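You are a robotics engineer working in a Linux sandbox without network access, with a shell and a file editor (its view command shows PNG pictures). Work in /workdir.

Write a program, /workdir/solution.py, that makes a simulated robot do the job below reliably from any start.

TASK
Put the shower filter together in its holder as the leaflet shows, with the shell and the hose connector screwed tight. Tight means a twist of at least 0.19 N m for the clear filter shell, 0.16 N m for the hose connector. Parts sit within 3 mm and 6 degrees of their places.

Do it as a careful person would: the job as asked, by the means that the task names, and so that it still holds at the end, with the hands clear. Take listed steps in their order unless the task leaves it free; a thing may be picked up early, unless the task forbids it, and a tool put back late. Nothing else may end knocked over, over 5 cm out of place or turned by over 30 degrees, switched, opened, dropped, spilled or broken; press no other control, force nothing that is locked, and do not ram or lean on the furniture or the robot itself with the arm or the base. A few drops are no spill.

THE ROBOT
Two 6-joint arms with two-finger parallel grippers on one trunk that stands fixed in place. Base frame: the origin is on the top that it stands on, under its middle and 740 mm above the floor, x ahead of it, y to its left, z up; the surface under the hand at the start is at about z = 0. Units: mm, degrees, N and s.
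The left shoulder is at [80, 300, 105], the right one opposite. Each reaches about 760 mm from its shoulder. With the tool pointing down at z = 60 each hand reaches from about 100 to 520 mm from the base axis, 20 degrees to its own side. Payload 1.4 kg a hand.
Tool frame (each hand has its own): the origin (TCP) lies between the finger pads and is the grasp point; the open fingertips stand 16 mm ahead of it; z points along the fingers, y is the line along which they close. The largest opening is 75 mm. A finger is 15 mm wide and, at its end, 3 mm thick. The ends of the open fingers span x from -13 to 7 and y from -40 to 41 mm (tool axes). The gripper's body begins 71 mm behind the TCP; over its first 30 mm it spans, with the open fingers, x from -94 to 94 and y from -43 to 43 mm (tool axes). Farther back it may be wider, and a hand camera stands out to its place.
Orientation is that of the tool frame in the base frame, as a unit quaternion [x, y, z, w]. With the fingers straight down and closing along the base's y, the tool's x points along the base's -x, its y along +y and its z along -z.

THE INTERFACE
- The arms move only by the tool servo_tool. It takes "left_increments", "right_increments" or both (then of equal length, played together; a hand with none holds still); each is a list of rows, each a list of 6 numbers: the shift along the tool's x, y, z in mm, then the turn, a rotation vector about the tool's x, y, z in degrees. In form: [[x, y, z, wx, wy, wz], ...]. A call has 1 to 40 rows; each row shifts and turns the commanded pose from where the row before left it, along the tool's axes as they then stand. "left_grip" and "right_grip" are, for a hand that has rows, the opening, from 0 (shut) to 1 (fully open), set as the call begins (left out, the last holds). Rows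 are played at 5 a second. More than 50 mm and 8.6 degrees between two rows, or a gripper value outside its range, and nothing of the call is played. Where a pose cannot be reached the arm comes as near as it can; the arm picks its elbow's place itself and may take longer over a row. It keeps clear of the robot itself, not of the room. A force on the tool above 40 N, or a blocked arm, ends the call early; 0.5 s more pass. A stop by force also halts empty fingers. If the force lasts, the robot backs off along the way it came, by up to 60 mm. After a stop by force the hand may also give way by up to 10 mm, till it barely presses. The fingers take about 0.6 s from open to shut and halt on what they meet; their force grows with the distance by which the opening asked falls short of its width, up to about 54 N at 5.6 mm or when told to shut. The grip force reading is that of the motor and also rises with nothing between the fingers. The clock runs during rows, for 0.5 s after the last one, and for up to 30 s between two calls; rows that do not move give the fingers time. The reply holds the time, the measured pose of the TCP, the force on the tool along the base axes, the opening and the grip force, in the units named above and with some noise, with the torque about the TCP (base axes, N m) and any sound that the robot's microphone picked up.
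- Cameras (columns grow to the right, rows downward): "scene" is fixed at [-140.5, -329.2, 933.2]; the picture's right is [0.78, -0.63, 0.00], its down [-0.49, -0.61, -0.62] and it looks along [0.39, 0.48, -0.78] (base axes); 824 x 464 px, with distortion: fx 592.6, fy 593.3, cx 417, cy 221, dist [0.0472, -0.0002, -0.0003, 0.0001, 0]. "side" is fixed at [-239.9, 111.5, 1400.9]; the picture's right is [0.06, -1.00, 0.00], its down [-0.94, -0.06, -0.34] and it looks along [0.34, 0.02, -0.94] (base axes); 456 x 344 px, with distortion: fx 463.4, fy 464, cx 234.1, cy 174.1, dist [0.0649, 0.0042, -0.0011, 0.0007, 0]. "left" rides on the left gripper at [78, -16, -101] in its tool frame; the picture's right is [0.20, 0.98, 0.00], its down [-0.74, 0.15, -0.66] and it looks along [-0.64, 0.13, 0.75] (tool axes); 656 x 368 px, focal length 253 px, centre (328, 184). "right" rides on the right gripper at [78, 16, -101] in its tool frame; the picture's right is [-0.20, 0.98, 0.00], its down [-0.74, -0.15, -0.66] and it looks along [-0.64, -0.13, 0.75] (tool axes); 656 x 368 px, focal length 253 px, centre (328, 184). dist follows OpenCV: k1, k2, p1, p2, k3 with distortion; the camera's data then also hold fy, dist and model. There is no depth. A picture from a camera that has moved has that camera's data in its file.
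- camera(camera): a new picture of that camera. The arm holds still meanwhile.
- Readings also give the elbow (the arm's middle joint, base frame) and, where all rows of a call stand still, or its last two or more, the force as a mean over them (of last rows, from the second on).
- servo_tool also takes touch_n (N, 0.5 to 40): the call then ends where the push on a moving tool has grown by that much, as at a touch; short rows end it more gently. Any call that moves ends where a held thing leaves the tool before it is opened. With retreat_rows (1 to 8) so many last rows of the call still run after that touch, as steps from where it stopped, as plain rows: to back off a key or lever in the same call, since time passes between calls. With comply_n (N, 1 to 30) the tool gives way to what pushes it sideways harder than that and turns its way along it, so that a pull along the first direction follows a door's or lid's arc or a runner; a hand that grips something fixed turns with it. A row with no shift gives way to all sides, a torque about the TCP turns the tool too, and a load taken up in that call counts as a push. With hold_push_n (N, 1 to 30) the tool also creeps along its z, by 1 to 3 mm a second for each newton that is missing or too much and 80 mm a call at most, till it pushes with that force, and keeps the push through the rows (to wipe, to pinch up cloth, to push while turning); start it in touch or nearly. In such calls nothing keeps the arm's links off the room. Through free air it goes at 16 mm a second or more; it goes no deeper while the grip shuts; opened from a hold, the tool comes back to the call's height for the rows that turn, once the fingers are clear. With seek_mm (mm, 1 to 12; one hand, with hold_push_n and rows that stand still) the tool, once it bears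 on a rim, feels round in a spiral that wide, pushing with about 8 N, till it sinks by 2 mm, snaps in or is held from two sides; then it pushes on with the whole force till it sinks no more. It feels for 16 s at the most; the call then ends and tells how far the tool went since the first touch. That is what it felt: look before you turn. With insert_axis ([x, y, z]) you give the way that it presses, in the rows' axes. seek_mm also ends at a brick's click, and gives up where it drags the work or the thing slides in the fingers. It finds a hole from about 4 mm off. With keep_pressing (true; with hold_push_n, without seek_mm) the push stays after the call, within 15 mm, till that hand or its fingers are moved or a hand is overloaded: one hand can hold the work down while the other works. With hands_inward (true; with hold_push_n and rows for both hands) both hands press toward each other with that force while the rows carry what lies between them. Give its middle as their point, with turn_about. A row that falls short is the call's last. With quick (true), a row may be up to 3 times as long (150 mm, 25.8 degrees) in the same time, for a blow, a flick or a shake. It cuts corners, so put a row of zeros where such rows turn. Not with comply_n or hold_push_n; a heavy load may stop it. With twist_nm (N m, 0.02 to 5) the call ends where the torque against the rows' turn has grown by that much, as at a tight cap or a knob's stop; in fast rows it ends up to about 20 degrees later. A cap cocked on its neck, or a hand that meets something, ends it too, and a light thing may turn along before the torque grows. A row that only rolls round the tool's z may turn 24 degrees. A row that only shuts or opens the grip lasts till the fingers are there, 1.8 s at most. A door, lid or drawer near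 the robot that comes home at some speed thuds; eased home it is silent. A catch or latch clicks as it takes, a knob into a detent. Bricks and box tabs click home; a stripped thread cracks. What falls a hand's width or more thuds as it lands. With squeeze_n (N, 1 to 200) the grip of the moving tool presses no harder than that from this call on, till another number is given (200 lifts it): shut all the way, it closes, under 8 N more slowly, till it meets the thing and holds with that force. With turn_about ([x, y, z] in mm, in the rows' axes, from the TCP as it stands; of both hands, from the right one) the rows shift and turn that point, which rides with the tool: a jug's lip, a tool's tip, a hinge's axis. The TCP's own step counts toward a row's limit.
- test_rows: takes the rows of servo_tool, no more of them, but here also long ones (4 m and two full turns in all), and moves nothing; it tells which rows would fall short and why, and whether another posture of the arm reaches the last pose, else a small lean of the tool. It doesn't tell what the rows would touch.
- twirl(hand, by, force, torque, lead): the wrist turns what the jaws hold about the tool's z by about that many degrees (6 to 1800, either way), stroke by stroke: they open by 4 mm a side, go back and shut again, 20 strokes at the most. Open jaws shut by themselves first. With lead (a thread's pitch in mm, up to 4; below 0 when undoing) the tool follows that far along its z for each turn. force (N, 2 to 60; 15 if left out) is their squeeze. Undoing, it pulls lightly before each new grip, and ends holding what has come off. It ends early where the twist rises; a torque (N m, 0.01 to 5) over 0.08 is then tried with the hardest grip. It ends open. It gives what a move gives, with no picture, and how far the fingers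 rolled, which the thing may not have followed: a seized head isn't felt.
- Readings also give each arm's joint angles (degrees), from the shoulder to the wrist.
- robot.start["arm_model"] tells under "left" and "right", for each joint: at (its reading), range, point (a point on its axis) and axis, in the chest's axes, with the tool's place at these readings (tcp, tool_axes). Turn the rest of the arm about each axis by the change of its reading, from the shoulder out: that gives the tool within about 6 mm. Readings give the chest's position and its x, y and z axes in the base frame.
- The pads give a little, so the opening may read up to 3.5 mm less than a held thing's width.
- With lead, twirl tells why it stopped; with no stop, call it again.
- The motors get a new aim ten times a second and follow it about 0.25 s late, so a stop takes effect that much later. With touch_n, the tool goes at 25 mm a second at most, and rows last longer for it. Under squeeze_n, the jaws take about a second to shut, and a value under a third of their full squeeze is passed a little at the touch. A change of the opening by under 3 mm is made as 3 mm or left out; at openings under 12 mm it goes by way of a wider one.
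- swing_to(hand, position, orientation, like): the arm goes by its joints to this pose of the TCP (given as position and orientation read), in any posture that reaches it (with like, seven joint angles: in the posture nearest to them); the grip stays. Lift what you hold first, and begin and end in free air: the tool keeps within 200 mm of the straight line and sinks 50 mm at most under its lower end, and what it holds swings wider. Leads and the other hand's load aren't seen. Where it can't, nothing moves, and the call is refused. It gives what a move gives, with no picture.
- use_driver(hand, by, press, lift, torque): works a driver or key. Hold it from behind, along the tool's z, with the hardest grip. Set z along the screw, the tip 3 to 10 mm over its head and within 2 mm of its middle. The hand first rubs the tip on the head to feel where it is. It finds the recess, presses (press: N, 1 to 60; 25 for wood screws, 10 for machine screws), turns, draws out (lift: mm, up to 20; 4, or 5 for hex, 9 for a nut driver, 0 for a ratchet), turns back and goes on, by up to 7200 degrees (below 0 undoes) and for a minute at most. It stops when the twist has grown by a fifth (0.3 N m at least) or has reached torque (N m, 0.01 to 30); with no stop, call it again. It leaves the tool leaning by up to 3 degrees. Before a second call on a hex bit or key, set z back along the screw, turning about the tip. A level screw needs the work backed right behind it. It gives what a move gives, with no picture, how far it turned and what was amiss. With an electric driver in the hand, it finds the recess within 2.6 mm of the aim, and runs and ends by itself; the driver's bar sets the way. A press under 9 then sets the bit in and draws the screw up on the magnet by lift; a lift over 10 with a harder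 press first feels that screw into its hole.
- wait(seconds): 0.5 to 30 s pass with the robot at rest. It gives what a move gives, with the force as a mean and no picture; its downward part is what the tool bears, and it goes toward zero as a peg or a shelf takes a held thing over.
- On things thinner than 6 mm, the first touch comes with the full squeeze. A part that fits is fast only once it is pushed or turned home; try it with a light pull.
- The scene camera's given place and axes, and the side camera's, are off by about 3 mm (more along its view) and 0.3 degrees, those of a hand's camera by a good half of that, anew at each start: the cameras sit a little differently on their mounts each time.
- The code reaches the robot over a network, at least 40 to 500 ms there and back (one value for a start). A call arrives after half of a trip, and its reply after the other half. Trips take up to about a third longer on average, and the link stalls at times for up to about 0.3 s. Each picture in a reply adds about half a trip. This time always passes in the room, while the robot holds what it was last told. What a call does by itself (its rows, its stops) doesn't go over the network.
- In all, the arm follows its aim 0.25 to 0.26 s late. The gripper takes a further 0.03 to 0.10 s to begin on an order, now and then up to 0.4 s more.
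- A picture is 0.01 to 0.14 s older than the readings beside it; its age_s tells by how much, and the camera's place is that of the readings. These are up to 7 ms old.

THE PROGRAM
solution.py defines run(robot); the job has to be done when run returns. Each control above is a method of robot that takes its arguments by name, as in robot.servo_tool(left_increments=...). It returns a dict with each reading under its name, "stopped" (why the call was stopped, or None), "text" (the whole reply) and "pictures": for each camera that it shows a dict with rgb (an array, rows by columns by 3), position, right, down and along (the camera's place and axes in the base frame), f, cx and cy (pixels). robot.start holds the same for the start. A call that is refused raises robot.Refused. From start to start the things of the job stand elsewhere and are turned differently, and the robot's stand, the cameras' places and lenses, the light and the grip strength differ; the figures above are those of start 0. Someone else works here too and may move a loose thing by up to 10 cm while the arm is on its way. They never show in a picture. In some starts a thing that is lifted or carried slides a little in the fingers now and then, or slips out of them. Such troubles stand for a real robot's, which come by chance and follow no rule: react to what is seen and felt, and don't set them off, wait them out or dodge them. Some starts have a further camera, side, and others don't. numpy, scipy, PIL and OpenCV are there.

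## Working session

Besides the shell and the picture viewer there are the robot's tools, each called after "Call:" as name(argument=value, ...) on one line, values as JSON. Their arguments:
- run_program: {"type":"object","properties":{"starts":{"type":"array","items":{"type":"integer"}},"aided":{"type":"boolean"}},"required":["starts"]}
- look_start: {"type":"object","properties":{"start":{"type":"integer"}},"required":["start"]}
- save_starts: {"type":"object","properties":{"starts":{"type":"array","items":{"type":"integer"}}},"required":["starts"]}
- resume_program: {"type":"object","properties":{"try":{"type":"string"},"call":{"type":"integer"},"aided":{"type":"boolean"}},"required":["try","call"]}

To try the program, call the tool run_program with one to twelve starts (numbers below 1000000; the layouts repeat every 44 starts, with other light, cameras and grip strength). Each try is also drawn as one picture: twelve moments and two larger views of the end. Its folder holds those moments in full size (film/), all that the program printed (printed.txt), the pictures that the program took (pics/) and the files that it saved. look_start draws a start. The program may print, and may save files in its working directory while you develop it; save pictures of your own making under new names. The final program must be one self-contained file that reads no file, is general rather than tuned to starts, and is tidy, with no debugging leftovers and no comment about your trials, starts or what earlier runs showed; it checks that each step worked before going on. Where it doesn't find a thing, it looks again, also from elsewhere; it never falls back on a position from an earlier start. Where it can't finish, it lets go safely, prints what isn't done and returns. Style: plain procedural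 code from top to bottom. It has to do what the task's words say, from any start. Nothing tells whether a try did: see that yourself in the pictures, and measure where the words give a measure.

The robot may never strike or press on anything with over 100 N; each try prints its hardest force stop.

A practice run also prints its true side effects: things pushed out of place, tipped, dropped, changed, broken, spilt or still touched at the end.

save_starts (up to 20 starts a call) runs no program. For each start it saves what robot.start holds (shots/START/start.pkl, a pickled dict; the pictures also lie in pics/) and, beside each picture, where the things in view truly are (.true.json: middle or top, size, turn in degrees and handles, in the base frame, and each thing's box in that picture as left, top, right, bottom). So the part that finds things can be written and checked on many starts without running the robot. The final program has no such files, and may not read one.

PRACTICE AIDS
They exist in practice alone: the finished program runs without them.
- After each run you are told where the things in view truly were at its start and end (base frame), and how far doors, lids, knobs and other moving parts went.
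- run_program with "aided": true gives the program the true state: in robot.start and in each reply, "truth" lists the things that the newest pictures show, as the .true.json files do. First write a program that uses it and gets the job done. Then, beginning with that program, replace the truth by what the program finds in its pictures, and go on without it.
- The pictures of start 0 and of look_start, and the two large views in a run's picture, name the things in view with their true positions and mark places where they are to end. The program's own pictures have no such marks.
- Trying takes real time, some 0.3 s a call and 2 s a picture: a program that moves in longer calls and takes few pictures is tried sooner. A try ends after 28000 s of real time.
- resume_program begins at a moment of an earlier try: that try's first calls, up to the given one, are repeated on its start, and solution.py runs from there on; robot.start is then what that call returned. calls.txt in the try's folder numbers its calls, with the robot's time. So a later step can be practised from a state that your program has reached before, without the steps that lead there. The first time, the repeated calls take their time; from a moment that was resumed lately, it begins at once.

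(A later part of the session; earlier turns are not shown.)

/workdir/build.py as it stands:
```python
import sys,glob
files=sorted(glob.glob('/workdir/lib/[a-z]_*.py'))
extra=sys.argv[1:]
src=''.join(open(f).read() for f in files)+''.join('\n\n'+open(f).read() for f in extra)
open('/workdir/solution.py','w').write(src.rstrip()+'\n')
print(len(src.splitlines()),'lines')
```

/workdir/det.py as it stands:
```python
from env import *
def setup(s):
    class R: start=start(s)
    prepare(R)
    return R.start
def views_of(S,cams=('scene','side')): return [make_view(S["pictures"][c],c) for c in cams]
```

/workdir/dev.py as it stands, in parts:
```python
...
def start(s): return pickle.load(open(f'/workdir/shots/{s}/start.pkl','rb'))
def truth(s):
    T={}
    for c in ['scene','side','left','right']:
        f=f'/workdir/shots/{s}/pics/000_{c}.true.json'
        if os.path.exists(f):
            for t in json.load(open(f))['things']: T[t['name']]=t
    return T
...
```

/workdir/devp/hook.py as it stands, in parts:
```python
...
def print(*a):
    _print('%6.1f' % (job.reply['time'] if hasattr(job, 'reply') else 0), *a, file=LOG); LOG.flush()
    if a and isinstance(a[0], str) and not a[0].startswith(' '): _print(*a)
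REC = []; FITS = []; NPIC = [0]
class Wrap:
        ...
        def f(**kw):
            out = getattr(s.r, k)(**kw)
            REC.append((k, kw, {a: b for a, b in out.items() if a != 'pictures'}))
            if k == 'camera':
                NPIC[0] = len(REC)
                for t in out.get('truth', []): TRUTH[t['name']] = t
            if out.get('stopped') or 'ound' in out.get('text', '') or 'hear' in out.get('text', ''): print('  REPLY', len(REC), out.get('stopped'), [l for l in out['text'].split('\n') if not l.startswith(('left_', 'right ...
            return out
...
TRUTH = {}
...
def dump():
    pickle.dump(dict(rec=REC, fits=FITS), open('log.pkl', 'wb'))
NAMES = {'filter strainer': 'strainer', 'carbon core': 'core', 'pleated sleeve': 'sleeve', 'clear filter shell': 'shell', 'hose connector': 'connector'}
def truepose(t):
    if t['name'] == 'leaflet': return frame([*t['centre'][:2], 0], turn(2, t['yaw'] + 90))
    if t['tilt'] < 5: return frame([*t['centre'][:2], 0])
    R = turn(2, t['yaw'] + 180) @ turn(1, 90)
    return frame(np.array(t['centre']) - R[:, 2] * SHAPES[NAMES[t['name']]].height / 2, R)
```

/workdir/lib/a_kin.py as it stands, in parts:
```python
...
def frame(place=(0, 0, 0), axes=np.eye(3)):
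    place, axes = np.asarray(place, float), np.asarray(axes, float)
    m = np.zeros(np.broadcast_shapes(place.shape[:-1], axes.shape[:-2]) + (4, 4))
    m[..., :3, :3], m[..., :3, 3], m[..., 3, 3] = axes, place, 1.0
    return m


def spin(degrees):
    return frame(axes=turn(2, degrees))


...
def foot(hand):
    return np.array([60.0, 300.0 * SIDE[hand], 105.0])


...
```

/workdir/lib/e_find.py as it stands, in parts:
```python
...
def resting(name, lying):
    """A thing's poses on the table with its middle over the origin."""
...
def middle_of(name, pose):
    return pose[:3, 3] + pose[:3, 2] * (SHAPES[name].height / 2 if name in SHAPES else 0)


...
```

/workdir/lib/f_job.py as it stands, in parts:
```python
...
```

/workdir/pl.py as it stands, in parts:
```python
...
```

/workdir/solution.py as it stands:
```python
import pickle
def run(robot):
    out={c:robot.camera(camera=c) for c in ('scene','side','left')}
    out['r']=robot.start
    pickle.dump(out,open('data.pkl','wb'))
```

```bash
                    job.holder_guess, job.holder_doubt = pose, 0.6 * min(view.slack for view in views)


def survey():
    """Finds the things, and learns from the holder where the hands truly are."""
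    views = [make_view(picture, camera) for camera, picture in job.robot.start["pictures"].items() if camera not in SIDE]
    for view in views:
        sort_colours(view)
    for hand in SIDE:
        follow(hand, joint_line(hand, [true_joints(hand), LIFTED, parked(hand)]))
    note_things(views + fixed_views())
    stations = survey_views(np.array([250.0, 0.0]))
    while not {"leaflet", "holder"} <= set(job.things) and (view := next(stations, None)):
        note_things([view])
    if "holder" not in job.things:
        raise Trouble("the holder is nowhere to be seen")
    first = nearer_hand(job.things["holder"][:3, 3])
    job.hands = [hand for hand in (first, other_hand(first)) if learn_arm(hand)]
    if not job.hands:
        raise Trouble("no hand's camera makes out the holder")
    if job.holder_doubt < 10:
        job.shift = frame(job.things["holder"][:3, 3] - job.holder_guess[:3, 3])
        job.things.update({name: job.shift @ pose for name, pose in job.things.items() if name != "holder"})
    for name in PARTS:
        if name not in job.things:
            find(name)


''')
sub('lib/a_kin.py','from types import','from itertools import chain\nfrom types import')
sub(C,'''def park(hand):
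    goal = RAISED + [45 * SIDE[hand], 0, 0, 0, 0, 0]
    if np.abs(true_joints(hand) - goal).max() > 8:
        travel(hand, goal)
''','''def parked(hand):
    return RAISED + [45 * SIDE[hand], 0, 0, 0, 0, 0]


def park(hand):
    if np.abs(true_joints(hand) - parked(hand)).max() > 8:
        travel(hand, parked(hand))
''')
sub(C,'RAISED = np.array([0.0, -22.0, -8.0, -12.0, 0.0, 0.0])\n','LIFTED = np.array([0.0, 5.0, -10.0, -15.0, 0.0, 0.0])\nRAISED = np.array([0.0, -22.0, -8.0, -12.0, 0.0, 0.0])\n')
sub(D,'''    arm = job.arms[hand]
    for roll, distance in''','''    arm = job.arms[hand]
    park(other_hand(hand))
    for roll, distance in''')
EOF
cat > lib/f_job.py <<'EOF'
# ---------------------------------------------------------------- planning a grip

TILTS = np.array([15, 20, 10, 25, 30, 0, 40, 45, 50, 55, 60, 70, 80, 90, -10, -20, -30, -40, -45, -50, -60, -75])
AROUND = np.arange(0, 360, 10)
STANDOFF = 50.0


def grip_on(name, tilt):
    """The tool's pose on a part, leaning by so many degrees from the part's axis."""
    depth = PAD_MIDDLE + 3 * abs(np.sin(np.radians(tilt))) * UP
    return frame(SHAPES[name].hold * UP, turn(1, -tilt) @ DOWNWARD) @ frame(-depth)


def open_for(name):
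    return min(SHAPES[name].width + 18, FULL_OPENING)


def awkwardness(hand, poses, opening, close):
    """The cost of each run of tool poses (runs by poses): near joint stops, near things, or twisted."""
    q = joints_for(hand, poses)
    room = joint_room(hand, q).min(1)
    cost = np.full(len(poses), np.inf)
    fit = (room > 2.5) & (poses[..., 2, 2].max(1) < 0.3)
    if fit.any():
        gap = clearance(hand, q[fit], opening, close=close).min(1)
        cost[fit] = (1.5 * np.maximum(10 - room[fit], 0) + 0.5 * np.maximum(16 - gap, 0) ** 2 + np.where(gap < 4.5, np.inf, 0)
                     + 0.4 * np.maximum(q[fit, -1, 1] - 35, 0) + 0.08 * np.abs(q[fit, -1, 4]) + 0.04 * np.abs(q[fit, -1, 5]))
    return cost


def on_holder(pose):
    return norm(pose[:2, 3] - job.things["holder"][:2, 3]) < 25 and pose[2, 3] > 35


def best_grasp(hand, name, rests, grip):
    """The cheapest tool pose with this grip on a part at any of these resting poses, and its cost."""
    poses = (rests[:, None] @ spin(AROUND) @ grip).reshape(-1, 4, 4)
    poses = poses[np.abs(poses[:, 2, 1]) < 0.3]
    runs = np.stack([poses @ frame([0, 0, -STANDOFF]), rise(20.0) @ poses, poses], 1)
    close = [name, "table"] + (["holder"] + job.seated if on_holder(rests[0]) else [])
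    costs = awkwardness(hand, runs, open_for(name), close) + 150 * np.abs(poses[:, 2, 1])
    return poses[costs.argmin()], costs.min()


def best_seating(hand, name, grip):
    """The cheapest tool pose with this grip on a part at its seat, and its cost. A screwed part needs room to turn."""
    part = SHAPES[name]
    poses = job.things["holder"] @ rise(part.seat) @ spin(AROUND) @ grip
    runs = rise(np.linspace(part.gates[0][0] - part.seat + 18, 0, 3)) @ poses[:, None]
    if name in SCREWED:
        turned = [np.roll(rise(part.thread) @ poses, steps, 0) for steps in (2, 4, 6, 8)]
        runs = np.concatenate([np.stack(turned, 1), runs], 1)
    costs = awkwardness(hand, runs, open_for(name), ["holder"] + job.seated)
    return poses[costs.argmin()], costs.min()


def seating_cost(hand, name, tilt):
    leaning = 0.4 * abs(tilt - 15) + (25 if tilt < 0 else 0) + (abs(tilt) if abs(tilt) > 40 else 0)
    return best_seating(hand, name, grip_on(name, tilt))[1] + leaning


def free_spots(name):
    """Free places on the table from which a hand can well take a standing part to its seat, with their costs."""
    places = np.array([(x, y, 0.0) for x in range(150, 451, 50) for y in range(-450, 451, 50)])
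    room = np.min([distance_to(other, pose, places + 10 * UP) - (40 if other == "holder" else 0)
                   for other, pose in job.things.items() if other != name], 0)
    costs = np.full(len(places), np.inf)
    for hand in job.hands:
        seating, tilt = min((seating_cost(hand, name, tilt), tilt) for tilt in TILTS[:7])
        for i in np.flatnonzero((room > 70) & (np.abs(norm(places - foot(hand), axis=1) - 350) < 90)):
            costs[i] = min(costs[i], seating + best_grasp(hand, name, frame(places[i:i + 1]), grip_on(name, tilt))[1])
    costs += 0.5 * np.maximum(140 - room, 0) + 0.02 * norm(places - job.things["holder"][:3, 3], axis=1)
    return [(places[i], costs[i]) for i in np.argsort(costs)[:14] if np.isfinite(costs[i])]


def best_parking(hand, name, grip, spots):
    """Where a part in this grip is best put down, standing if that may be: the tool's pose and the cost."""
    best, least = None, np.inf
    for lying in (False, True):
        for place, cost in spots:
            if cost + 120 * lying < least:
                pose, more = best_grasp(hand, name, frame(place) @ resting(name, lying)[::3], grip)
                if cost + 120 * lying + more < least:
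                    best, least = pose, cost + 120 * lying + more
    return best, least


def plan_grip(name, direct=True):
    """How best to take a part: straight to its seat, or first to a spot on the table from where that is easier."""
    rests = job.things[name][None]
    if name in ("core", "sleeve") and not upright(rests[0]):
        rests = np.stack([rests[0], rests[0] @ frame(SHAPES[name].height * UP, DOWNWARD)])
    grasps = [(hand, tilt, *best_grasp(hand, name, rests, grip_on(name, tilt))) for hand in job.hands for tilt in TILTS]
    grasps = sorted((grasp for grasp in grasps if np.isfinite(grasp[3])), key=lambda grasp: grasp[3])
    plan = SimpleNamespace(cost=np.inf)
    for hand, tilt, pose, cost in grasps:
        if direct and cost < plan.cost and (cost := cost + seating_cost(hand, name, tilt)) < plan.cost:
            plan = SimpleNamespace(cost=cost, hand=hand, tilt=tilt, pose=pose, direct=True)
    if plan.cost > 60:
        spots = free_spots(name)
        for hand, tilt, pose, cost in grasps:
            cost += 25 + 0.1 * abs(tilt - 15)
            if cost < plan.cost and (cost := cost + best_parking(hand, name, grip_on(name, tilt), spots)[1]) < plan.cost:
                plan = SimpleNamespace(cost=cost, hand=hand, tilt=tilt, pose=pose, direct=False)
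    return plan


# ---------------------------------------------------------------- taking a part and putting it down

def load_pose(hand):
    return true_tool(hand) @ job.arms[hand].load[1]


def see_load(view):
    """Measures how the part sits in the fingers."""
    arm = job.arms[view.camera]
    name, held = arm.load
    if arm.opening < SHAPES[name].width - 6:
        raise Trouble("the %s has slipped out of the fingers" % name)
    tool = view.pose @ inv(arm.mount @ nudge(arm.errors[3]))
    pivot = tool @ frame(PAD_MIDDLE)
    for angles, reach, spread in (((-10, 0, 10), 14, [3, 1.5, 2, 0.7, 3, 0.01]), (range(-40, 41, 8), 30, [10, 2, 10, 1, 20, 0.01])):
        trials = [pivot @ frame(axes=turn(1, angle)) @ inv(pivot) @ tool @ held for angle in angles]
        fit = locate(view, name, tool @ held, spread, reach, trials)
        if fit.support > 0.17:
            break
    if fit.support < 0.1:
        raise Trouble("the %s cannot be made out in the fingers" % name)
    arm.load = name, inv(tool) @ fit.pose


def take(name, plan):
    """Picks a part up."""
    hand, part, arm = plan.hand, SHAPES[name], job.arms[plan.hand]
    job.things[name] = plan.pose @ inv(grip_on(name, plan.tilt))
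    park(other_hand(hand))
    travel(hand, joints_for(hand, plan.pose @ frame([0, 0, -STANDOFF])), open_for(name), within=2.0)
    for back in (STANDOFF - 8, 0.0):
        before = job.things[name]
        if not on_holder(before) and not see_part(look(hand), name, 20 if back else 6) and back:
            raise Trouble("the %s is no longer where it was" % name)
        if norm(middle_of(name, job.things[name]) - middle_of(name, before)) > 14:
            raise Trouble("the %s has moved" % name)
        pose = job.things[name] @ grip_on(name, plan.tilt)
        if back:
            glide(hand, pose @ frame([0, 0, -back]), within=2.0)
            glide(hand, pose, step=7.0)
    settle(hand, joints_for(hand, pose), 0.8)
    width = set_grip(hand, 0, part.squeeze, rows=7)
    if not part.width - 5 < width < part.width + 3:
        set_grip(hand, open_for(name))
        withdraw(hand)
        raise Trouble("the fingers missed the " + name)
    held = inv(true_tool(hand)) @ job.things.pop(name)
    held[1, 3] -= (held @ rise(part.hold))[1, 3]
    arm.load = name, held
    glide(hand, rise(20.0) @ true_tool(hand))
    see_load(look(hand))


def withdraw(hand):
    """Backs the open hand off what it stands round."""
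    tool = true_tool(hand)
    ways = [tool @ frame([0, 0, -back]) for back in (40, 20)] + [rise(30.0) @ tool, rise(12.0) @ tool @ frame([0, 0, -12])]
    q = joints_for(hand, np.array(ways))
    merit = np.minimum(clearance(hand, q, job.arms[hand].opening), 8) + np.where(joint_room(hand, q) > 1, 0, -np.inf)
    if np.isfinite(merit.max()):
        glide(hand, ways[merit.argmax()])


def let_go(hand):
    name, pose = job.arms[hand].load[0], load_pose(hand)
    job.arms[hand].load = None
    job.things.setdefault(name, pose)
    set_grip(hand, SHAPES[name].width + (8 if name == "strainer" else 16), rows=5)
    withdraw(hand)


def put_down(hand):
    """Puts the load on a free spot of the table."""
    name = job.arms[hand].load[0]
    pose, cost = best_parking(hand, name, inv(job.arms[hand].load[1]), free_spots(name))
    if not np.isfinite(cost):
        raise Trouble("there is no free spot for the " + name)
    rest = pose @ job.arms[hand].load[1]
    travel(hand, joints_for(hand, rise(20.0) @ pose))
    see_load(look(hand))
    pose = rest @ inv(job.arms[hand].load[1])
    glide(hand, rise(8.0) @ pose, step=5.0)
    dip(hand, rest[2, 3] - 7)
    job.things[name] = frame([*load_pose(hand)[:2, 3], rest[2, 3]], rest[:3, :3])
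    let_go(hand)


# ---------------------------------------------------------------- seating a part

def heading_of(pose):
    return np.degrees(np.arctan2(-pose[0, 1], pose[1, 1]))


def tool_for(hand, place):
    """The tool's pose that holds the load upright with its foot at this place, turned as it is now."""
    return frame(place, turn(2, heading_of(load_pose(hand)))) @ inv(job.arms[hand].load[1])


def see_seated(view, name, play=1.2):
    """The fit of a part that is to sit in the holder."""
    return locate(view, name, job.things["holder"] @ rise(SHAPES[name].seat), [play, play, play, play / 4, play / 4, 0.01], 6)


def line_up(hand, height, onto, offset):
    """Brings the load's foot just over the top of what it goes onto."""
    arm, shift = job.arms[hand], np.zeros(3)
    for attempt in range(5):
        view = look(hand)
        sight_holder(view)
        see_load(view)
        top = job.things["holder"][:3, 3] + height * UP
        if onto != "holder":
            fit = see_seated(view, onto)
            if fit.support > 0.2 and fit.points > 20:
                shift = (apply(fit.pose, SHAPES[onto].height * UP[None])[0] - top) * [1, 1, 0]
            elif fit.support < 0.08 and fit.points > 35 and not attempt:
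                raise Trouble("the %s is not in its place" % onto)
        sweep = slopes_at(hand, arm.load[1][:3, 3])[:, 1]
        place = top + shift + offset + 4 * sweep / sweep[2]
        off = load_pose(hand)[:3, 3] - place
        leaning = load_pose(hand)[2, 2] < np.cos(np.radians(1.8))
        print("   off", off.round(2), "tilt", np.degrees(load_pose(hand)[:2, 2]).round(1))
        if norm(off[:2]) < 0.5 and abs(off[2]) < 2.5 and not leaning:
            break
        if off[2] > 5 or leaning:
            glide(hand, tool_for(hand, place + 2 * UP), step=6.0)
        trim(hand, arm.load[1][:3, 3], place, 0.35)
        print("   trimmed", (load_pose(hand)[:3, 3] - place).round(2))


def dip(hand, height):
    """Lowers or lifts the load's foot by the shoulder alone, which keeps it on its line. Returns the height reached."""
    fall = (height - load_pose(hand)[2, 3]) / slopes_at(hand, job.arms[hand].load[1][:3, 3])[2, 1]
    stopped = follow(hand, true_joints(hand) + np.outer(np.linspace(0, fall, 7)[1:], np.eye(6)[1]), free=False)
    print("   dip", load_pose(hand)[:3, 3].round(1), height, job.reply.get(hand + "_mean force"))
    if stopped:
        raise Trouble(stopped)
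    return load_pose(hand)[2, 3]


def lower(hand, height, step):
    """Lowers the load in steps along the holder's axis, till it is at that height or rests on something."""
    start, place = load_pose(hand)[:3, 3], job.things["holder"][:3, 3] + height * UP
    for goal in np.linspace(start, place, int(max(start[2] - height, 0) / step) + 2)[1:]:
        glide(hand, tool_for(hand, goal), step=4.0, free=False)
        print("   low", (load_pose(hand)[:3, 3] - goal).round(1), round(goal[2], 1), job.reply.get(hand + "_mean force"))
        if load_pose(hand)[2, 3] - goal[2] > 9:
            break


def pass_gate(hand, height, onto):
    """Sets the load into or over what stands at that height; where it catches, tries again a little to the side."""
    name, part = job.arms[hand].load[0], SHAPES[job.arms[hand].load[0]]
    for offset in np.vstack([np.zeros((2, 3)), 1.3 * CIRCLE[[0, 12, 6, 18]]]):
        line_up(hand, height, onto, offset)
        reached = dip(hand, height - 8)
        if name in SCREWED and height == part.gates[-1][0]:
            if start_thread(hand):
                return
        elif height - part.seat < 8 or reached < height - 4 or dip(hand, height - 12) < height - 4:
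            return
        dip(hand, height + 8)
    raise Trouble("the %s does not go onto the %s" % (name, onto))


def seat(hand):
    """Brings the load to its place in the holder and lets go of it."""
    arm = job.arms[hand]
    name, part = arm.load[0], SHAPES[arm.load[0]]
    pose, cost = best_seating(hand, name, inv(arm.load[1]))
    if not np.isfinite(cost):
        raise Trouble("the hand cannot reach the holder with the " + name)
    travel(hand, joints_for(hand, rise(part.gates[0][0] - part.seat + 18) @ pose))
    for number, (height, onto) in enumerate(part.gates):
        if number:
            lower(hand, height + 6, 25.0)
        pass_gate(hand, height, onto)
    if name not in SCREWED:
        lower(hand, part.seat - 5, 12.0)
    job.things[name] = job.things["holder"] @ rise(part.seat + (part.thread if name in SCREWED else 0))
    job.seated.append(name)
    let_go(hand)


def review_stack(view):
    """Checks the open stack from its top down. A part that is not in its place counts as loose again."""
    sight_holder(view)
    while job.seated and job.seated[-1] not in SCREWED:
        name = job.seated[-1]
        fit = see_seated(view, name, 5.0)
        off = nudge_of(inv(job.things[name]) @ fit.pose)
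        if fit.support > 0.14 and abs(off[2]) < 2.8 and norm(off[3:5]) < 5:
            return True
        job.seated.pop()
        job.things[name] = fit.pose
        if fit.support <= 0.14:
            del job.things[name]
    return True


def view_stack(hand):
    """A picture of what stands in the holder."""
    q = viewpoint(hand, job.things["holder"][:3, 3] + 70 * UP, 190)
    if q is None:
        raise Trouble("there is no view of the holder")
    park(other_hand(hand))
    travel(hand, q, FULL_OPENING)
    return look(hand)


# ---------------------------------------------------------------- screwing

def swing(hand, axis, grip, first, last, sink=(0.0, 0.0), step=6.0, **options):
    """Turns the tool round an upright axis from one angle to another."""
    count = int(abs(last - first) / step) + 2
    path = joints_for(hand, axis @ rise(-np.linspace(*sink, count)) @ spin(np.linspace(first, last, count)) @ grip)[1:]
    if joint_room(hand, path).min() < -2:
        raise Trouble("the arm does not reach round the holder")
    return follow(hand, path, **options)


def start_thread(hand):
    """Turns the load onto its thread and tries it with a light pull. Returns whether it holds."""
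    grip, pose = inv(job.arms[hand].load[1]), load_pose(hand)
    axis, angle = frame(pose[:3, 3]), heading_of(pose)
    swing(hand, axis, grip, angle, angle - 80, (4.0, 5.0), free=False)
    height = load_pose(hand)[2, 3]
    print("   started", load_pose(hand)[:3, 3].round(1), job.reply[hand + "_ft_torque"])
    if dip(hand, height + 11) < height + 4:
        return True
    swing(hand, rise(11.0) @ axis, grip, angle - 80, angle)
    return False


def plan_strokes(name):
    """The hand, grip, starting angle and span that suit best for screwing a part."""
    plans = []
    for hand in job.hands:
        for tilt in TILTS[:7]:
            poses = job.things["holder"] @ rise(SHAPES[name].seat) @ spin(-AROUND) @ grip_on(name, tilt)
            runs = np.stack([rise(SHAPES[name].thread) @ poses, poses], 1)
            free = awkwardness(hand, runs, open_for(name), ["holder"] + job.seated) < 70
            steps = np.array([np.append(np.roll(free, -i), False).argmin() - 1 for i in range(len(free))])
            span = min(10 * steps.max(), 150)
            plans.append((span - 2 * abs(tilt - 10), hand, tilt, -AROUND[steps.argmax()] - (10 * steps.max() - span) / 2, span))
    _, hand, tilt, start, span = max(plans)
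    if span < 30:
        raise Trouble("no hand has room to turn the " + name)
    return hand, grip_on(name, tilt), start, span


def tighten(hand, name, grip, start):
    """Turns a part on in small steps with the hardest grip. Returns whether it came tight."""
    for angle in start - np.arange(0, 27, 1.0):
        swing(hand, job.things[name], grip, angle, angle - 1.0, free=False, rest=2)
        print("   tight", angle - start, job.reply[hand + "_ft_torque"], job.reply[hand + "_finger_force"], round(heading_of(inv(job.things[name]) @ true_tool(hand) @ inv(grip)) - start, 1) % 360 - 360)
        if job.reply[hand + "_ft_torque"][2] > SHAPES[name].tight:
            return True
    return False


def screw(name):
    """Screws a part down stroke by stroke, till it is tight."""
    part = SHAPES[name]
    hand, grip, start, span = plan_strokes(name)
    park(other_hand(hand))
    pose = job.things[name] @ spin(start) @ grip
    above = joints_for(hand, np.array([rise(lift) @ pose @ frame([0, 0, -back]) for lift, back in ((25, 20), (0, 40), (0, 20), (0, 0))]))
    travel(hand, above[(joint_room(hand, above) > 1).argmax()], open_for(name), within=2.0)
    sight_holder(look(hand))
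    glide(hand, job.things[name] @ spin(start) @ grip)
    resists, done = False, False
    for _ in range(int(1.8 * 360 * part.thread / part.pitch / span) + 4):
        settle(hand, joints_for(hand, job.things[name] @ spin(start) @ grip), 1.5)
        if abs(set_grip(hand, 0, 200 if resists else part.running, rows=6) - part.width + 1) > 4:
            break
        if resists:
            done = resists = tighten(hand, name, grip, start)
        else:
            resists = bool(swing(hand, job.things[name], grip, start, start - span, (0.0, 1.0), 5.0, free=False, twist_nm=0.15))
            resists |= job.reply[hand + "_ft_torque"][2] > 0.22
        turned = (start - heading_of(inv(job.things[name]) @ true_tool(hand) @ inv(grip)) + 90) % 360 - 90
        print("  stroke", round(turned), resists, job.arms[hand].opening, job.reply[hand + "_finger_force"], job.reply[hand + "_ft_torque"], job.things[name][2, 3], (inv(job.things[name]) @ true_tool(hand) @ inv(grip))[:3, 3])
        job.things[name] = job.things["holder"] @ rise(max(job.things[name][2, 3] - part.pitch * turned / 360, part.seat))
        set_grip(hand, open_for(name), rows=4)
        if done:
            break
        swing(hand, job.things[name], grip, start - turned, start, step=8.0)
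    set_grip(hand, open_for(name), rows=2)
    withdraw(hand)
    view = view_stack(hand)
    sight_holder(view)
    fit = locate(view, name, job.things[name], [1.5, 1.5, 6, 1, 1, 0.01], 14)
    if done and fit.support > 0.1 and fit.pose[2, 3] < part.seat + 3:
        job.things[name] = job.things["holder"] @ rise(part.seat)
        job.tight.append(name)
    elif fit.support < 0.1:
        job.seated.remove(name)
        del job.things[name]


# ---------------------------------------------------------------- the job

def fetch(name, direct=True):
    """Finds a part, takes it and either seats it or puts it where it is easier to take."""
    if name in job.things and not on_holder(job.things[name]):
        plan = plan_grip(name, direct)
        job.last_seen[name] = job.things[name][:3, 3]
        inspect(name, plan.hand if np.isfinite(plan.cost) else nearer_hand(job.things[name][:3, 3]))
    if name not in job.things:
        find(name)
    plan = plan_grip(name, direct)
    if not np.isfinite(plan.cost):
        raise Trouble("no hand can take the " + name)
    print("plan", name, plan.hand, plan.tilt, plan.direct, round(plan.cost), "upright" if upright(job.things[name]) else "lying")
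    take(name, plan)
    if not plan.direct:
        put_down(plan.hand)
        return
    seat(plan.hand)
    if name not in SCREWED:
        review_stack(view_stack(plan.hand))


def crowded_parts():
    """The parts that would be hard to take once the parts before them stand in the holder."""
    loose, crowded = job.things, []
    for number, name in enumerate(PARTS):
        job.things = {other: pose for other, pose in loose.items() if other not in PARTS[:number]}
        job.seated = []
        now = plan_grip(name).cost
        job.seated = PARTS[:number]
        job.things.update({other: loose["holder"] @ rise(SHAPES[other].seat) for other in job.seated})
        if not plan_grip(name).cost < now + 45:
            crowded.append(name)
    job.things, job.seated = loose, []
    return crowded


def recover():
    """After a step that failed: frees the hands, and looks at what stands in the holder."""
    for hand, arm in job.arms.items():
        if arm.load:
            name = arm.load[0]
            job.last_seen[name] = load_pose(hand)[:3, 3]
            if arm.opening < SHAPES[name].width - 6:
                arm.load = None
                continue
            if on_holder(load_pose(hand)):
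                glide(hand, tool_for(hand, job.things["holder"][:3, 3] + (SHAPES[name].gates[0][0] + 18) * UP), step=5.0)
            put_down(hand)
    if job.seated and job.seated[-1] not in SCREWED:
        review_stack(view_stack(job.hands[0]))


def attempt(step, *arguments):
    """Runs a step. Returns whether it went through."""
    try:
        step(*arguments)
        return True
    except (Trouble, job.robot.Refused) as trouble:
        print("Trouble:", trouble)
        return False


def assemble():
    survey()
    for name in crowded_parts():
        if not attempt(fetch, name, False):
            attempt(recover)
    for _ in range(30):
        loose = [name for name in PARTS if name not in job.seated]
        slack = [name for name in SCREWED if name in job.seated and name not in job.tight]
        if not loose and not slack:
            break
        if not (attempt(screw, slack[0]) if slack else attempt(fetch, loose[0])):
            attempt(recover)


def prepare(robot):
    job.robot, job.things, job.last_seen, job.seated, job.tight = robot, {}, {}, [], []
    job.unknowns, job.shift, job.arms, job.hands = np.zeros(51), np.eye(4), {}, list(SIDE)
    for hand in SIDE:
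        pose = read_pose(robot.start, hand)
        q = joints_for(hand, pose)
        job.arms[hand] = SimpleNamespace(q=q, aim=q, heading=np.zeros(6), drag=USUAL_DRAG.copy(), load=None,
                                         opening=robot.start[hand + "_grip_width"], errors=USUAL_ERRORS.copy(),
                                         mount=inv(pose) @ picture_pose(robot.start["pictures"][hand]), sightings=[])


def run(robot):
    prepare(robot)
    attempt(assemble)
    for hand in SIDE:
        if job.arms[hand].load and not attempt(put_down, hand):
            attempt(let_go, hand)
        attempt(park, hand)
    undone = ["the %s is not in place" % name for name in PARTS if name not in job.seated]
    undone += ["the %s is not tight" % name for name in SCREWED if name in job.seated and name not in job.tight]
    print("Not done: " + "; ".join(undone) if undone else "The filter is together and screwed tight.")
EOF
sed -i 's/^PARTS = \(.*\)$/PARTS = \1\nSCREWED = PARTS[3:]/' lib/b_things.py
sed -i 's/return \[sort_colours(make_view(S\[.pictures.\]\[c\],c)) for c in cams\]/return [make_view(S["pictures"][c],c) for c in cams]/' det.py
cat > pl.py <<'EOF'
from det import *
import time
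H={**pickle.load(open('holders_0.pkl','rb')),**pickle.load(open('holders_22.pkl','rb'))}
for s in eval(sys.argv[1]):
    S=setup(s); t0=time.time()
    job.things={NAMES.get(n,n):truepose(t) for n,t in truth(s).items()}; job.things['holder']=frame(H[s][0][:3,3])
    out=f'{s:2d} '
    out+=' '.join('%3.0f'%clearance(h,joint_line(h,[true_joints(h),LIFTED,parked(h)]),75.).min() for h in SIDE)
    for h in SIDE: job.arms[h].q=parked(h)
    if any(n not in job.things for n in PARTS): print(out,'missing'); continue
    cr=crowded_parts()
    def do(name,direct=True):
        global out
        for k in range(3):
            p=plan_grip(name,direct)
            if not np.isfinite(p.cost): out+=f' {name[:3]} NONE'; return
            out+=f' {name[:3] if not k else ">"} {p.hand[0]}{p.tilt}:{p.cost:.0f}'
            if p.direct: return
            del job.things[name]; g=grip_on(name,p.tilt)
            job.things[name]=best_parking(p.hand,name,g,free_spots(name))[0]@inv(g)
            if not direct: return
    for n in cr: do(n,False); out+='*'
    for n in PARTS:
        out+=' |'; do(n); job.things[n]=job.things['holder']@rise(SHAPES[n].seat); job.seated.append(n)
        if n in SCREWED:
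            try: h,g,a,sp=plan_strokes(n); out+=f' [{h[0]}{np.degrees(np.arcsin(g[0,2])):.0f} {sp}]'
            except Trouble: out+=' [NO]'
    print(out,f'{time.time()-t0:.0f}s',flush=True)
EOF
export OMP_NUM_THREADS=1 OPENBLAS_NUM_THREADS=1; timeout 550 python3 pl.py "range(0,22)" > o1 2>&1 & timeout 550 python3 pl.py "range(22,44)" > o2 2>&1; wait; cat o1 o2
```

```text
 0  18  73 | str l0:34 | cor l15:0 | sle l20:3 | she l40:29 [l10 150] | con l15:24 [l10 150] 2s
 1 120  55 | str r0:33 | cor r15:0 | sle r15:2 | she l-60:53 > r20:2 [r10 150] | con r15:17 [r10 150] 3s
 2  63  28 she r60:81* | str r0:33 | cor r15:0 | sle r20:2 | she l20:2 [r10 150] | con r15:20 [r25 150] 3s
 3  77  78 | str r0:33 | cor l15:0 | sle r20:2 | she l40:30 [r10 150] | con r15:19 [r20 150] 2s
 4 120 126 she r-60:54* | str r0:37 | cor l15:0 | sle l20:2 | she r20:3 [r10 150] | con r25:43 [r25 140] 3s
 5  61 126 | str l0:33 | cor l15:2 | sle l20:4 | she l70:94 > l20:2 [l10 150] | con l15:18 [l10 150] 3s
 6  80  32 | str l0:33 | cor l15:0 | sle l25:11 | she l-40:77 > l20:2 [r10 150] | con l15:20 [l15 150] 3s
 7  31  64 | str l0:33 | cor r15:0 | sle l20:2 | she l40:27 [r10 150] | con l15:17 [l10 150] 2s
 8  64  94 | str r0:35 | cor l15:0 | sle r20:4 | she l-40:51 > l25:5 [r10 150] | con r20:21 [r20 140] 3s
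 9  70 125 | str l0:33 | cor r15:0 | sle l15:4 | she l-60:54 > l20:2 [r10 150] | con r20:21 [l15 150] 3s
10  66 101 | str l0:34 | cor l15:0 | sle r30:6 | she l40:64 [l10 150] | con l15:19 [l10 150] 3s
11  88  54 | str r0:33 | cor l15:0 | sle r20:3 | she l60:43 > l20:3 [r10 150] | con r15:22 [r25 150] 4s
12  62 126 | str r10:38 | cor l15:0 | sle l15:2 | she l60:44 > l20:2 [l10 150] | con l15:16 [l10 150] 3s
13  67 125 | str r10:36 | cor l15:0 | sle l20:6 | she l-60:53 > l20:2 [r10 150] | con l20:22 [l20 140] 3s
14 105  65 | str r10:37 | cor r15:1 | sle l20:2 | she l40:66 [l10 150] | con l50:136 > l15:20 [l25 150] 4s
15 120  81 she r-60:51* | str r0:33 | cor r20:2 | sle r15:3 | she r20:2 [r10 150] | con r15:17 [r10 150] 3s
16  79 126 | str r10:37 | cor r15:3 | sle l20:2 | she l80:117 [r10 150] | con l15:20 [l20 140] 3s
17 105 125 | str r0:33 | cor l15:0 | sle r20:3 | she l40:27 [r10 150] | con r15:19 [r20 150] 2s
18  70 113 | str l0:33 | cor l15:0 | sle r20:2 | she l60:47 > l20:2 [r10 150] | con r20:20 [r20 140] 4s
19  68 126 she r-60:102* | str l0:33 | cor l15:0 | sle r25:7 | she r25:6 [l10 150] | con l20:20 [l15 130] 3s
20 103 103 | str r0:35 | cor r15:0 | sle l20:6 | she l70:117 > l25:5 [r10 150] | con r20:21 [r20 140] 3s
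21  72 128 | str l0:33 | cor r15:2 | sle l20:2 | she l-40:50 > l20:2 [r10 150] | con l15:20 [l20 140] 3s
22  95  59 | str r0:33 | cor l20:2 | sle r20:3 | she r-40:45 > r20:2 [r10 150] | con r15:18 [r20 150] 3s
23  49 126 | str l0:33 | cor l15:0 | sle r40:20 | she r60:52 > r30:8 [l10 150] | con l20:24 [l10 140] 3s
24  33  97 | str l0:33 | cor l15:0 | sle l25:9 | she l80:126 [l10 150] | con l15:18 [l10 150] 3s
25  67  77 | str l0:33 | cor l15:0 | sle l15:3 | she l80:126 [l10 150] | con l25:32 [l10 150] 3s
26  79 112 | str r0:36 | cor l15:0 | sle r20:2 | she l40:33 [r10 150] | con r20:20 [r25 140] 2s
27 104 126 she r-60:60* | str r10:37 | cor l15:0 | sle l20:3 | she r25:5 [r10 150] | con r25:25 [l20 140] 3s
28  99 100 she l-45:48* | str r15:40 | cor l15:0 | sle r25:6 | she l20:2 [l10 150] | con l15:18 [l10 140] 3s
29  71 121 | str r15:39 | cor l15:0 | sle l20:2 | she l60:42 > l20:2 [l10 150] | con l15:18 [l10 140] 3s
30  76  75 | str l0:36 | cor l15:0 | sle r25:6 | she l70:88 > l20:2 [l10 150] | con l15:16 [l10 150] 4s
31  48  66 | str r10:38 | cor l15:0 | sle l15:2 | she l60:75 > l20:2 [l10 150] | con l15:16 [l10 150] 3s
32 119 126 | str l0:33 | cor r15:0 | sle l20:6 | she r90:158 [r10 150] | con l20:20 [l20 140] 3s
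33  84 125 she r-50:127* | str l0:34 | cor l15:0 | sle l15:2 | she l30:9 [l10 150] | con l15:17 [l10 150] 3s
34  24  51 | str l0:35 | cor l15:3 | sle l25:5 | she r-40:67 > r40:13 [l10 150] | con l15:17 [l10 150] 3s
35  58 108 | str l0:33 | cor l15:0 | sle r25:4 | she l80:128 [l10 150] | con l15:16 [l10 150] 3s
36  22  75 | str l15:40 | cor l15:1 | sle r25:4 | she l-60:52 > l20:2 [l10 150] | con l15:25 [l10 150] 3s
37  69 126 | str l0:33 | cor l15:0 | sle l20:4 | she l60:52 > l20:2 [l10 150] | con l20:26 [l10 150] 4s
38 121  80 | str r0:36 | cor l30:7 | sle r15:5 | she l-40:46 > r20:2 [r10 150] | con r15:17 [r10 150] 4s
39  92 112 | str l15:39 | cor l15:0 | sle l25:5 | she l70:91 > l20:2 [l10 150] | con r30:29 [l10 140] 3s
40  74 113 | str r0:36 | cor l15:0 | sle r20:2 | she l-40:46 > l20:2 [r10 150] | con r20:22 [l15 150] 4s
41  62  97 | str r10:36 | cor l15:0 | sle r25:5 | she l80:121 [r10 150] | con r40:45 [l20 140] 3s
42  57  58 she l-75:234* | str r0:33 | cor r15:0 | sle r20:3 | she NONE [r10 150] | con r15:19 [r20 150] 3s
43  35 127 | str l0:34 | cor l15:0 | sle r20:2 | she l60:81 > l20:2 [r10 150] | con r20:21 [l15 150] 3s
```

```bash
cd /workdir; sed -i 's/+ (abs(tilt) if abs(tilt) > 40 else 0)/+ 6 * max(abs(tilt) - 40, 0)/' lib/f_job.py; cat >> pl.py <<'EOF'
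    if len(sys.argv)>2: print({n:(truepose(t)[:3,3].round(),truepose(t)[:2,2].round(1)) for n,t in truth(s).items()},H[s][0][:2,3])
EOF
python3 pl.py "[16,24,25,32,35,41,14,10,19,33]"; python3 pl.py "[42]" v
```

```text
16  79 126 | str r10:37 | cor r15:3 | sle l20:2 | she l90:160 > l80:159 > l80:159 [r10 150] | con l15:20 [l20 140] 5s
24  33  97 | str l0:33 | cor l15:0 | sle l25:9 | she l80:161 > l70:121 > l20:2 [l10 150] | con l15:18 [l10 150] 4s
25  67  77 | str l0:33 | cor l15:0 | sle l15:3 | she l90:161 > l90:162 > l90:162 [l10 150] | con l25:32 [l10 150] 4s
32 119 126 | str l0:33 | cor r15:0 | sle l20:6 | she r90:368 [r10 150] | con l20:20 [l20 140] 3s
35  58 108 | str l0:33 | cor l15:0 | sle r25:4 | she l90:161 > l80:160 > l80:160 [l10 150] | con l15:16 [l10 150] 4s
41  62  97 | str r10:36 | cor l15:0 | sle r25:5 | she l90:161 > l80:159 > l80:159 [r10 150] | con r40:45 [l20 140] 4s
14 105  65 | str r10:37 | cor r15:1 | sle l20:2 | she l40:66 [l10 150] | con l50:136 > l15:20 [l25 150] 3s
10  66 101 | str l0:34 | cor l15:0 | sle r30:6 | she l40:64 [l10 150] | con l15:19 [l10 150] 2s
19  68 126 she r-60:102* | str l0:33 | cor l15:0 | sle r25:7 | she r25:6 [l10 150] | con l20:20 [l15 130] 3s
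33  84 125 she r-50:127* | str l0:34 | cor l15:0 | sle l15:2 | she l30:9 [l10 150] | con l15:17 [l10 150] 3s
42  57  58 she l-75:234* | str r0:33 | cor r15:0 | sle r20:3 | she NONE [r10 150] | con r15:19 [r20 150] 3s
{'filter strainer': (array([ 134., -202.,    0.]), array([0., 0.])), 'carbon core': (array([275.,  18.,   0.]), array([0., 0.])), 'pleated sleeve': (array([ 350., -271.,    0.]), array([0., 0.])), 'clear filter shell': (array([232., 169.,  29.]), array([-0.8,  0.6])), 'hose connector': (array([ 346., -172.,    0.]), array([0., 0.])), 'leaflet': (array([526.,  39.,   0.]), array([0., 0.]))} [307.06 -61.51]
```

```bash
cd /workdir; python3 - <<'EOF'
def cut(f,a,b,new):
    s=open(f).read(); i=s.index(a); j=s.index(b,i) if b else len(s); open(f,'w').write(s[:i]+new+s[j:])
cut('lib/f_job.py','def best_parking','def plan_grip','''def best_parking(hand, name, grip, spots):
    """Where a part in this grip is best put down: standing, or else lying with its top toward the arm."""
    best, least = None, np.inf
    for angle, penalty in ((None, 0), (0, 100), (45, 110), (-45, 110), (90, 130), (-90, 130)):
        for place, cost in spots:
            if cost + penalty < least:
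                rest = resting(name, angle is not None)[:1]
                rest = spin(np.degrees(np.arctan2(*(foot(hand) - place)[1::-1])) + (angle or 0)) @ rest
                pose, more = best_grasp(hand, name, frame(place) @ rest, grip)
                if cost + penalty + more < least:
                    best, least = pose, cost + penalty + more
    return best, least


''')
s=open('lib/f_job.py').read()
s=s.replace('''    return [(places[i], costs[i]) for i in np.argsort(costs)[:14] if np.isfinite(costs[i])]''','''    return [(places[i], costs[i]) for i in np.argsort(costs) if np.isfinite(costs[i])]''')
s=s.replace('''    best, least = None, np.inf
    for angle, penalty''','''    best, least = None, np.inf
    spots = [spot for spot in spots if 230 < norm(spot[0] - foot(hand)) < 500][:10]
    for angle, penalty''')
open('lib/f_job.py','w').write(s)
EOF
python3 pl.py "[16,24,25,32,35,41,42]"
```

```text
16  79 126 | str r10:37 | cor r15:3 | sle l20:2 | she l90:173 > l55:42 > l20:2 [r10 150] | con l15:20 [l20 140] 4s
24  33  97 | str l0:33 | cor l15:0 | sle l25:9 | she l80:174 > l50:43 > l20:2 [l10 150] | con l15:18 [l10 150] 4s
25  67  77 | str l0:33 | cor l15:0 | sle l15:3 | she l90:174 > l40:31 [l10 150] | con l25:32 [l10 150] 3s
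32 119 126 | str l0:33 | cor r15:0 | sle l20:6 | she r90:178 > r40:33 [r10 150] | con l20:20 [l20 140] 3s
35  58 108 | str l0:33 | cor l15:0 | sle r25:4 | she l90:174 > l40:31 [l10 150] | con l15:16 [l10 150] 3s
41  62  97 | str r10:36 | cor l15:0 | sle r25:5 | she l90:176 > l60:42 > l20:2 [r10 150] | con r40:45 [l20 140] 3s
42  57  58 | str r0:33 | cor r15:0 | sle r20:3 | she l-75:214 > l-60:55 > l25:7 [r10 150] | con r15:19 [r20 150] 3s
```

```bash
cd /workdir; cat > devp/wrap.py <<'EOF'
_run = run
_detect = detect
def detect(name, views):
    p, sc = _detect(name, views)
    print('  detect', name, 'pic', NPIC[0], [v.camera for v in views], '%.2f' % sc, None if p is None else (middle_of(name, p).round(), p[:3, 2].round(1)), [(t['centre'], t['tilt']) for n, t in TRUTH.items() if NAMES.get(n, n) == name])
    return p, sc
def _traced(f):
    def g(*a, **k):
        print('  >>', f.__name__, [x for x in a if isinstance(x, (str, bool))], 'call', len(REC))
        return f(*a, **k)
    return g
for _n in 'take put_down seat screw recover find inspect review_stack learn_arm let_go'.split(): globals()[_n] = _traced(globals()[_n])
def run(robot):
    w = Wrap(robot)
    try: _run(w)
    except Exception: print(traceback.format_exc()[-1200:])
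    print('  errors', {h: a.errors[0].round(1) for h, a in job.arms.items()}, job.things.get('holder', np.eye(4))[:3, 3], job.shift[:3, 3])
    pickle.dump(dict(rec=REC, fits=FITS, start={k: v for k, v in robot.start.items() if k != 'pictures'}), open('log.pkl', 'wb'))
EOF
sed -i 's/^    print("plan"/    print(" plan"/' lib/f_job.py
python3 build.py devp/hook.py devp/wrap.py; python3 -m pyflakes solution.py 2>/dev/null | head
```

```text
1631 lines
```

Call:
run_program(starts=[13,3], aided=true)

```text
start 13: the program ran to its end; ended at 4960 s after 1281 calls; force stops 0; side effects: none; picture: runs/014_start13/film.png
truly, at the start (base frame, mm): filter strainer middle [315.0, -73.0, 14.0], turned -175.0 degrees; carbon core middle [337.0, 218.0, 38.0], turned -169.0 degrees; pleated sleeve middle [306.0, 126.0, 38.0], turned 47.0 degrees; clear filter shell middle [159.0, 37.0, 29.0], turned -140.0 degrees; hose connector middle [212.0, -160.0, 18.0], turned 175.0 degrees; leaflet middle [613.0, 93.0, 133.0], turned -80.0 degrees
truly, at the end (base frame, mm): filter strainer middle [302.0, 41.0, 64.0], turned 125.0 degrees; carbon core middle [303.0, 41.0, 93.0], turned -170.0 degrees; pleated sleeve middle [362.0, -248.0, 38.0], turned -5.0 degrees; clear filter shell middle [159.0, 37.0, 29.0], turned -140.0 degrees; hose connector middle [212.0, -160.0, 18.0], turned 175.0 degrees
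Trouble: the strainer is nowhere to be seen
Trouble: the strainer is nowhere to be seen
Trouble: the strainer is nowhere to be seen
Trouble: the strainer is nowhere to be seen
Trouble: the strainer is nowhere to be seen
Trouble: the strainer is nowhere to be seen
Trouble: the strainer is nowhere to be seen
Trouble: the strainer is nowhere to be seen
Trouble: the strainer is nowhere to be seen
Trouble: the strainer is nowhere to be seen
Trouble: the strainer is nowhere to be seen
Trouble: the strainer is nowhere to be seen
Trouble: the strainer is nowhere to be seen
Trouble: the strainer is nowhere to be seen
Trouble: the strainer is nowhere to be seen
Trouble: the strainer is nowhere to be seen
Trouble: the strainer is nowhere to be seen
Trouble: the strainer is nowhere to be seen
Trouble: the strainer is nowhere to be seen
Trouble: the strainer is nowhere to be seen
Trouble: the strainer is nowhere to be seen
Trouble: the strainer is nowhere to be seen
Trouble: the strainer is nowhere to be seen
Trouble: the strainer is nowhere to be seen
Trouble: the strainer is nowhere to be seen
Trouble: the strainer is nowhere to be seen
Trouble: the strainer is nowhere to be seen
Trouble: the strainer is nowhere to be seen
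Not done: the strainer is not in place; the core is not in place; the sleeve is not in place; the shell is not in place; the connector is not in place

start 3: the program ran to its end; ended at 825 s after 383 calls; force stops 0; side effects: none; picture: runs/014_start3/film.png
truly, at the start (base frame, mm): filter strainer middle [115.0, -189.0, 14.0], turned 133.0 degrees; carbon core middle [358.0, 189.0, 38.0], turned 177.0 degrees; pleated sleeve middle [354.0, -188.0, 38.0], turned 168.0 degrees; clear filter shell middle [385.0, 51.0, 29.0], turned -96.0 degrees; hose connector middle [278.0, 54.0, 18.0], turned 123.0 degrees; leaflet middle [625.0, -75.0, 133.0], turned -93.0 degrees
truly, at the end (base frame, mm): filter strainer middle [303.0, -60.0, 64.0], turned 157.0 degrees; carbon core middle [303.0, -60.0, 93.0], turned 166.0 degrees; pleated sleeve middle [354.0, -188.0, 38.0], turned 168.0 degrees; clear filter shell middle [385.0, 51.0, 29.0], turned -96.0 degrees; hose connector middle [278.0, 54.0, 18.0], turned 123.0 degrees
Trouble: the fingers missed the strainer
Trouble: the fingers missed the strainer
Trouble: the fingers missed the strainer
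Trouble: the fingers missed the strainer
Trouble: the fingers missed the strainer
Trouble: the fingers missed the strainer
Trouble: the fingers missed the strainer
Trouble: the fingers missed the strainer
Trouble: the strainer is no longer where it was
Trouble: the fingers missed the strainer
Trouble: row 1 steps farther than a row can; nothing moved
Trouble: row 1 steps farther than a row can; nothing moved
Trouble: row 1 steps farther than a row can; nothing moved
Trouble: row 1 steps farther than a row can; nothing moved
Trouble: row 1 steps farther than a row can; nothing moved
Trouble: row 1 steps farther than a row can; nothing moved
Trouble: row 1 steps farther than a row can; nothing moved
Trouble: row 1 steps farther than a row can; nothing moved
Trouble: row 1 steps farther than a row can; nothing moved
Trouble: row 1 steps farther than a row can; nothing moved
Trouble: row 1 steps farther than a row can; nothing moved
Trouble: row 1 steps farther than a row can; nothing moved
Trouble: row 1 steps farther than a row can; nothing moved
Trouble: row 1 steps farther than a row can; nothing moved
Trouble: row 1 steps farther than a row can; nothing moved
Trouble: row 1 steps farther than a row can; nothing moved
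Trouble: row 1 steps farther than a row can; nothing moved
Trouble: row 1 steps farther than a row can; nothing moved
Trouble: row 1 steps farther than a row can; nothing moved
Not done: the strainer is not in place; the core is not in place; the sleeve is not in place; the shell is not in place; the connector is not in place
```

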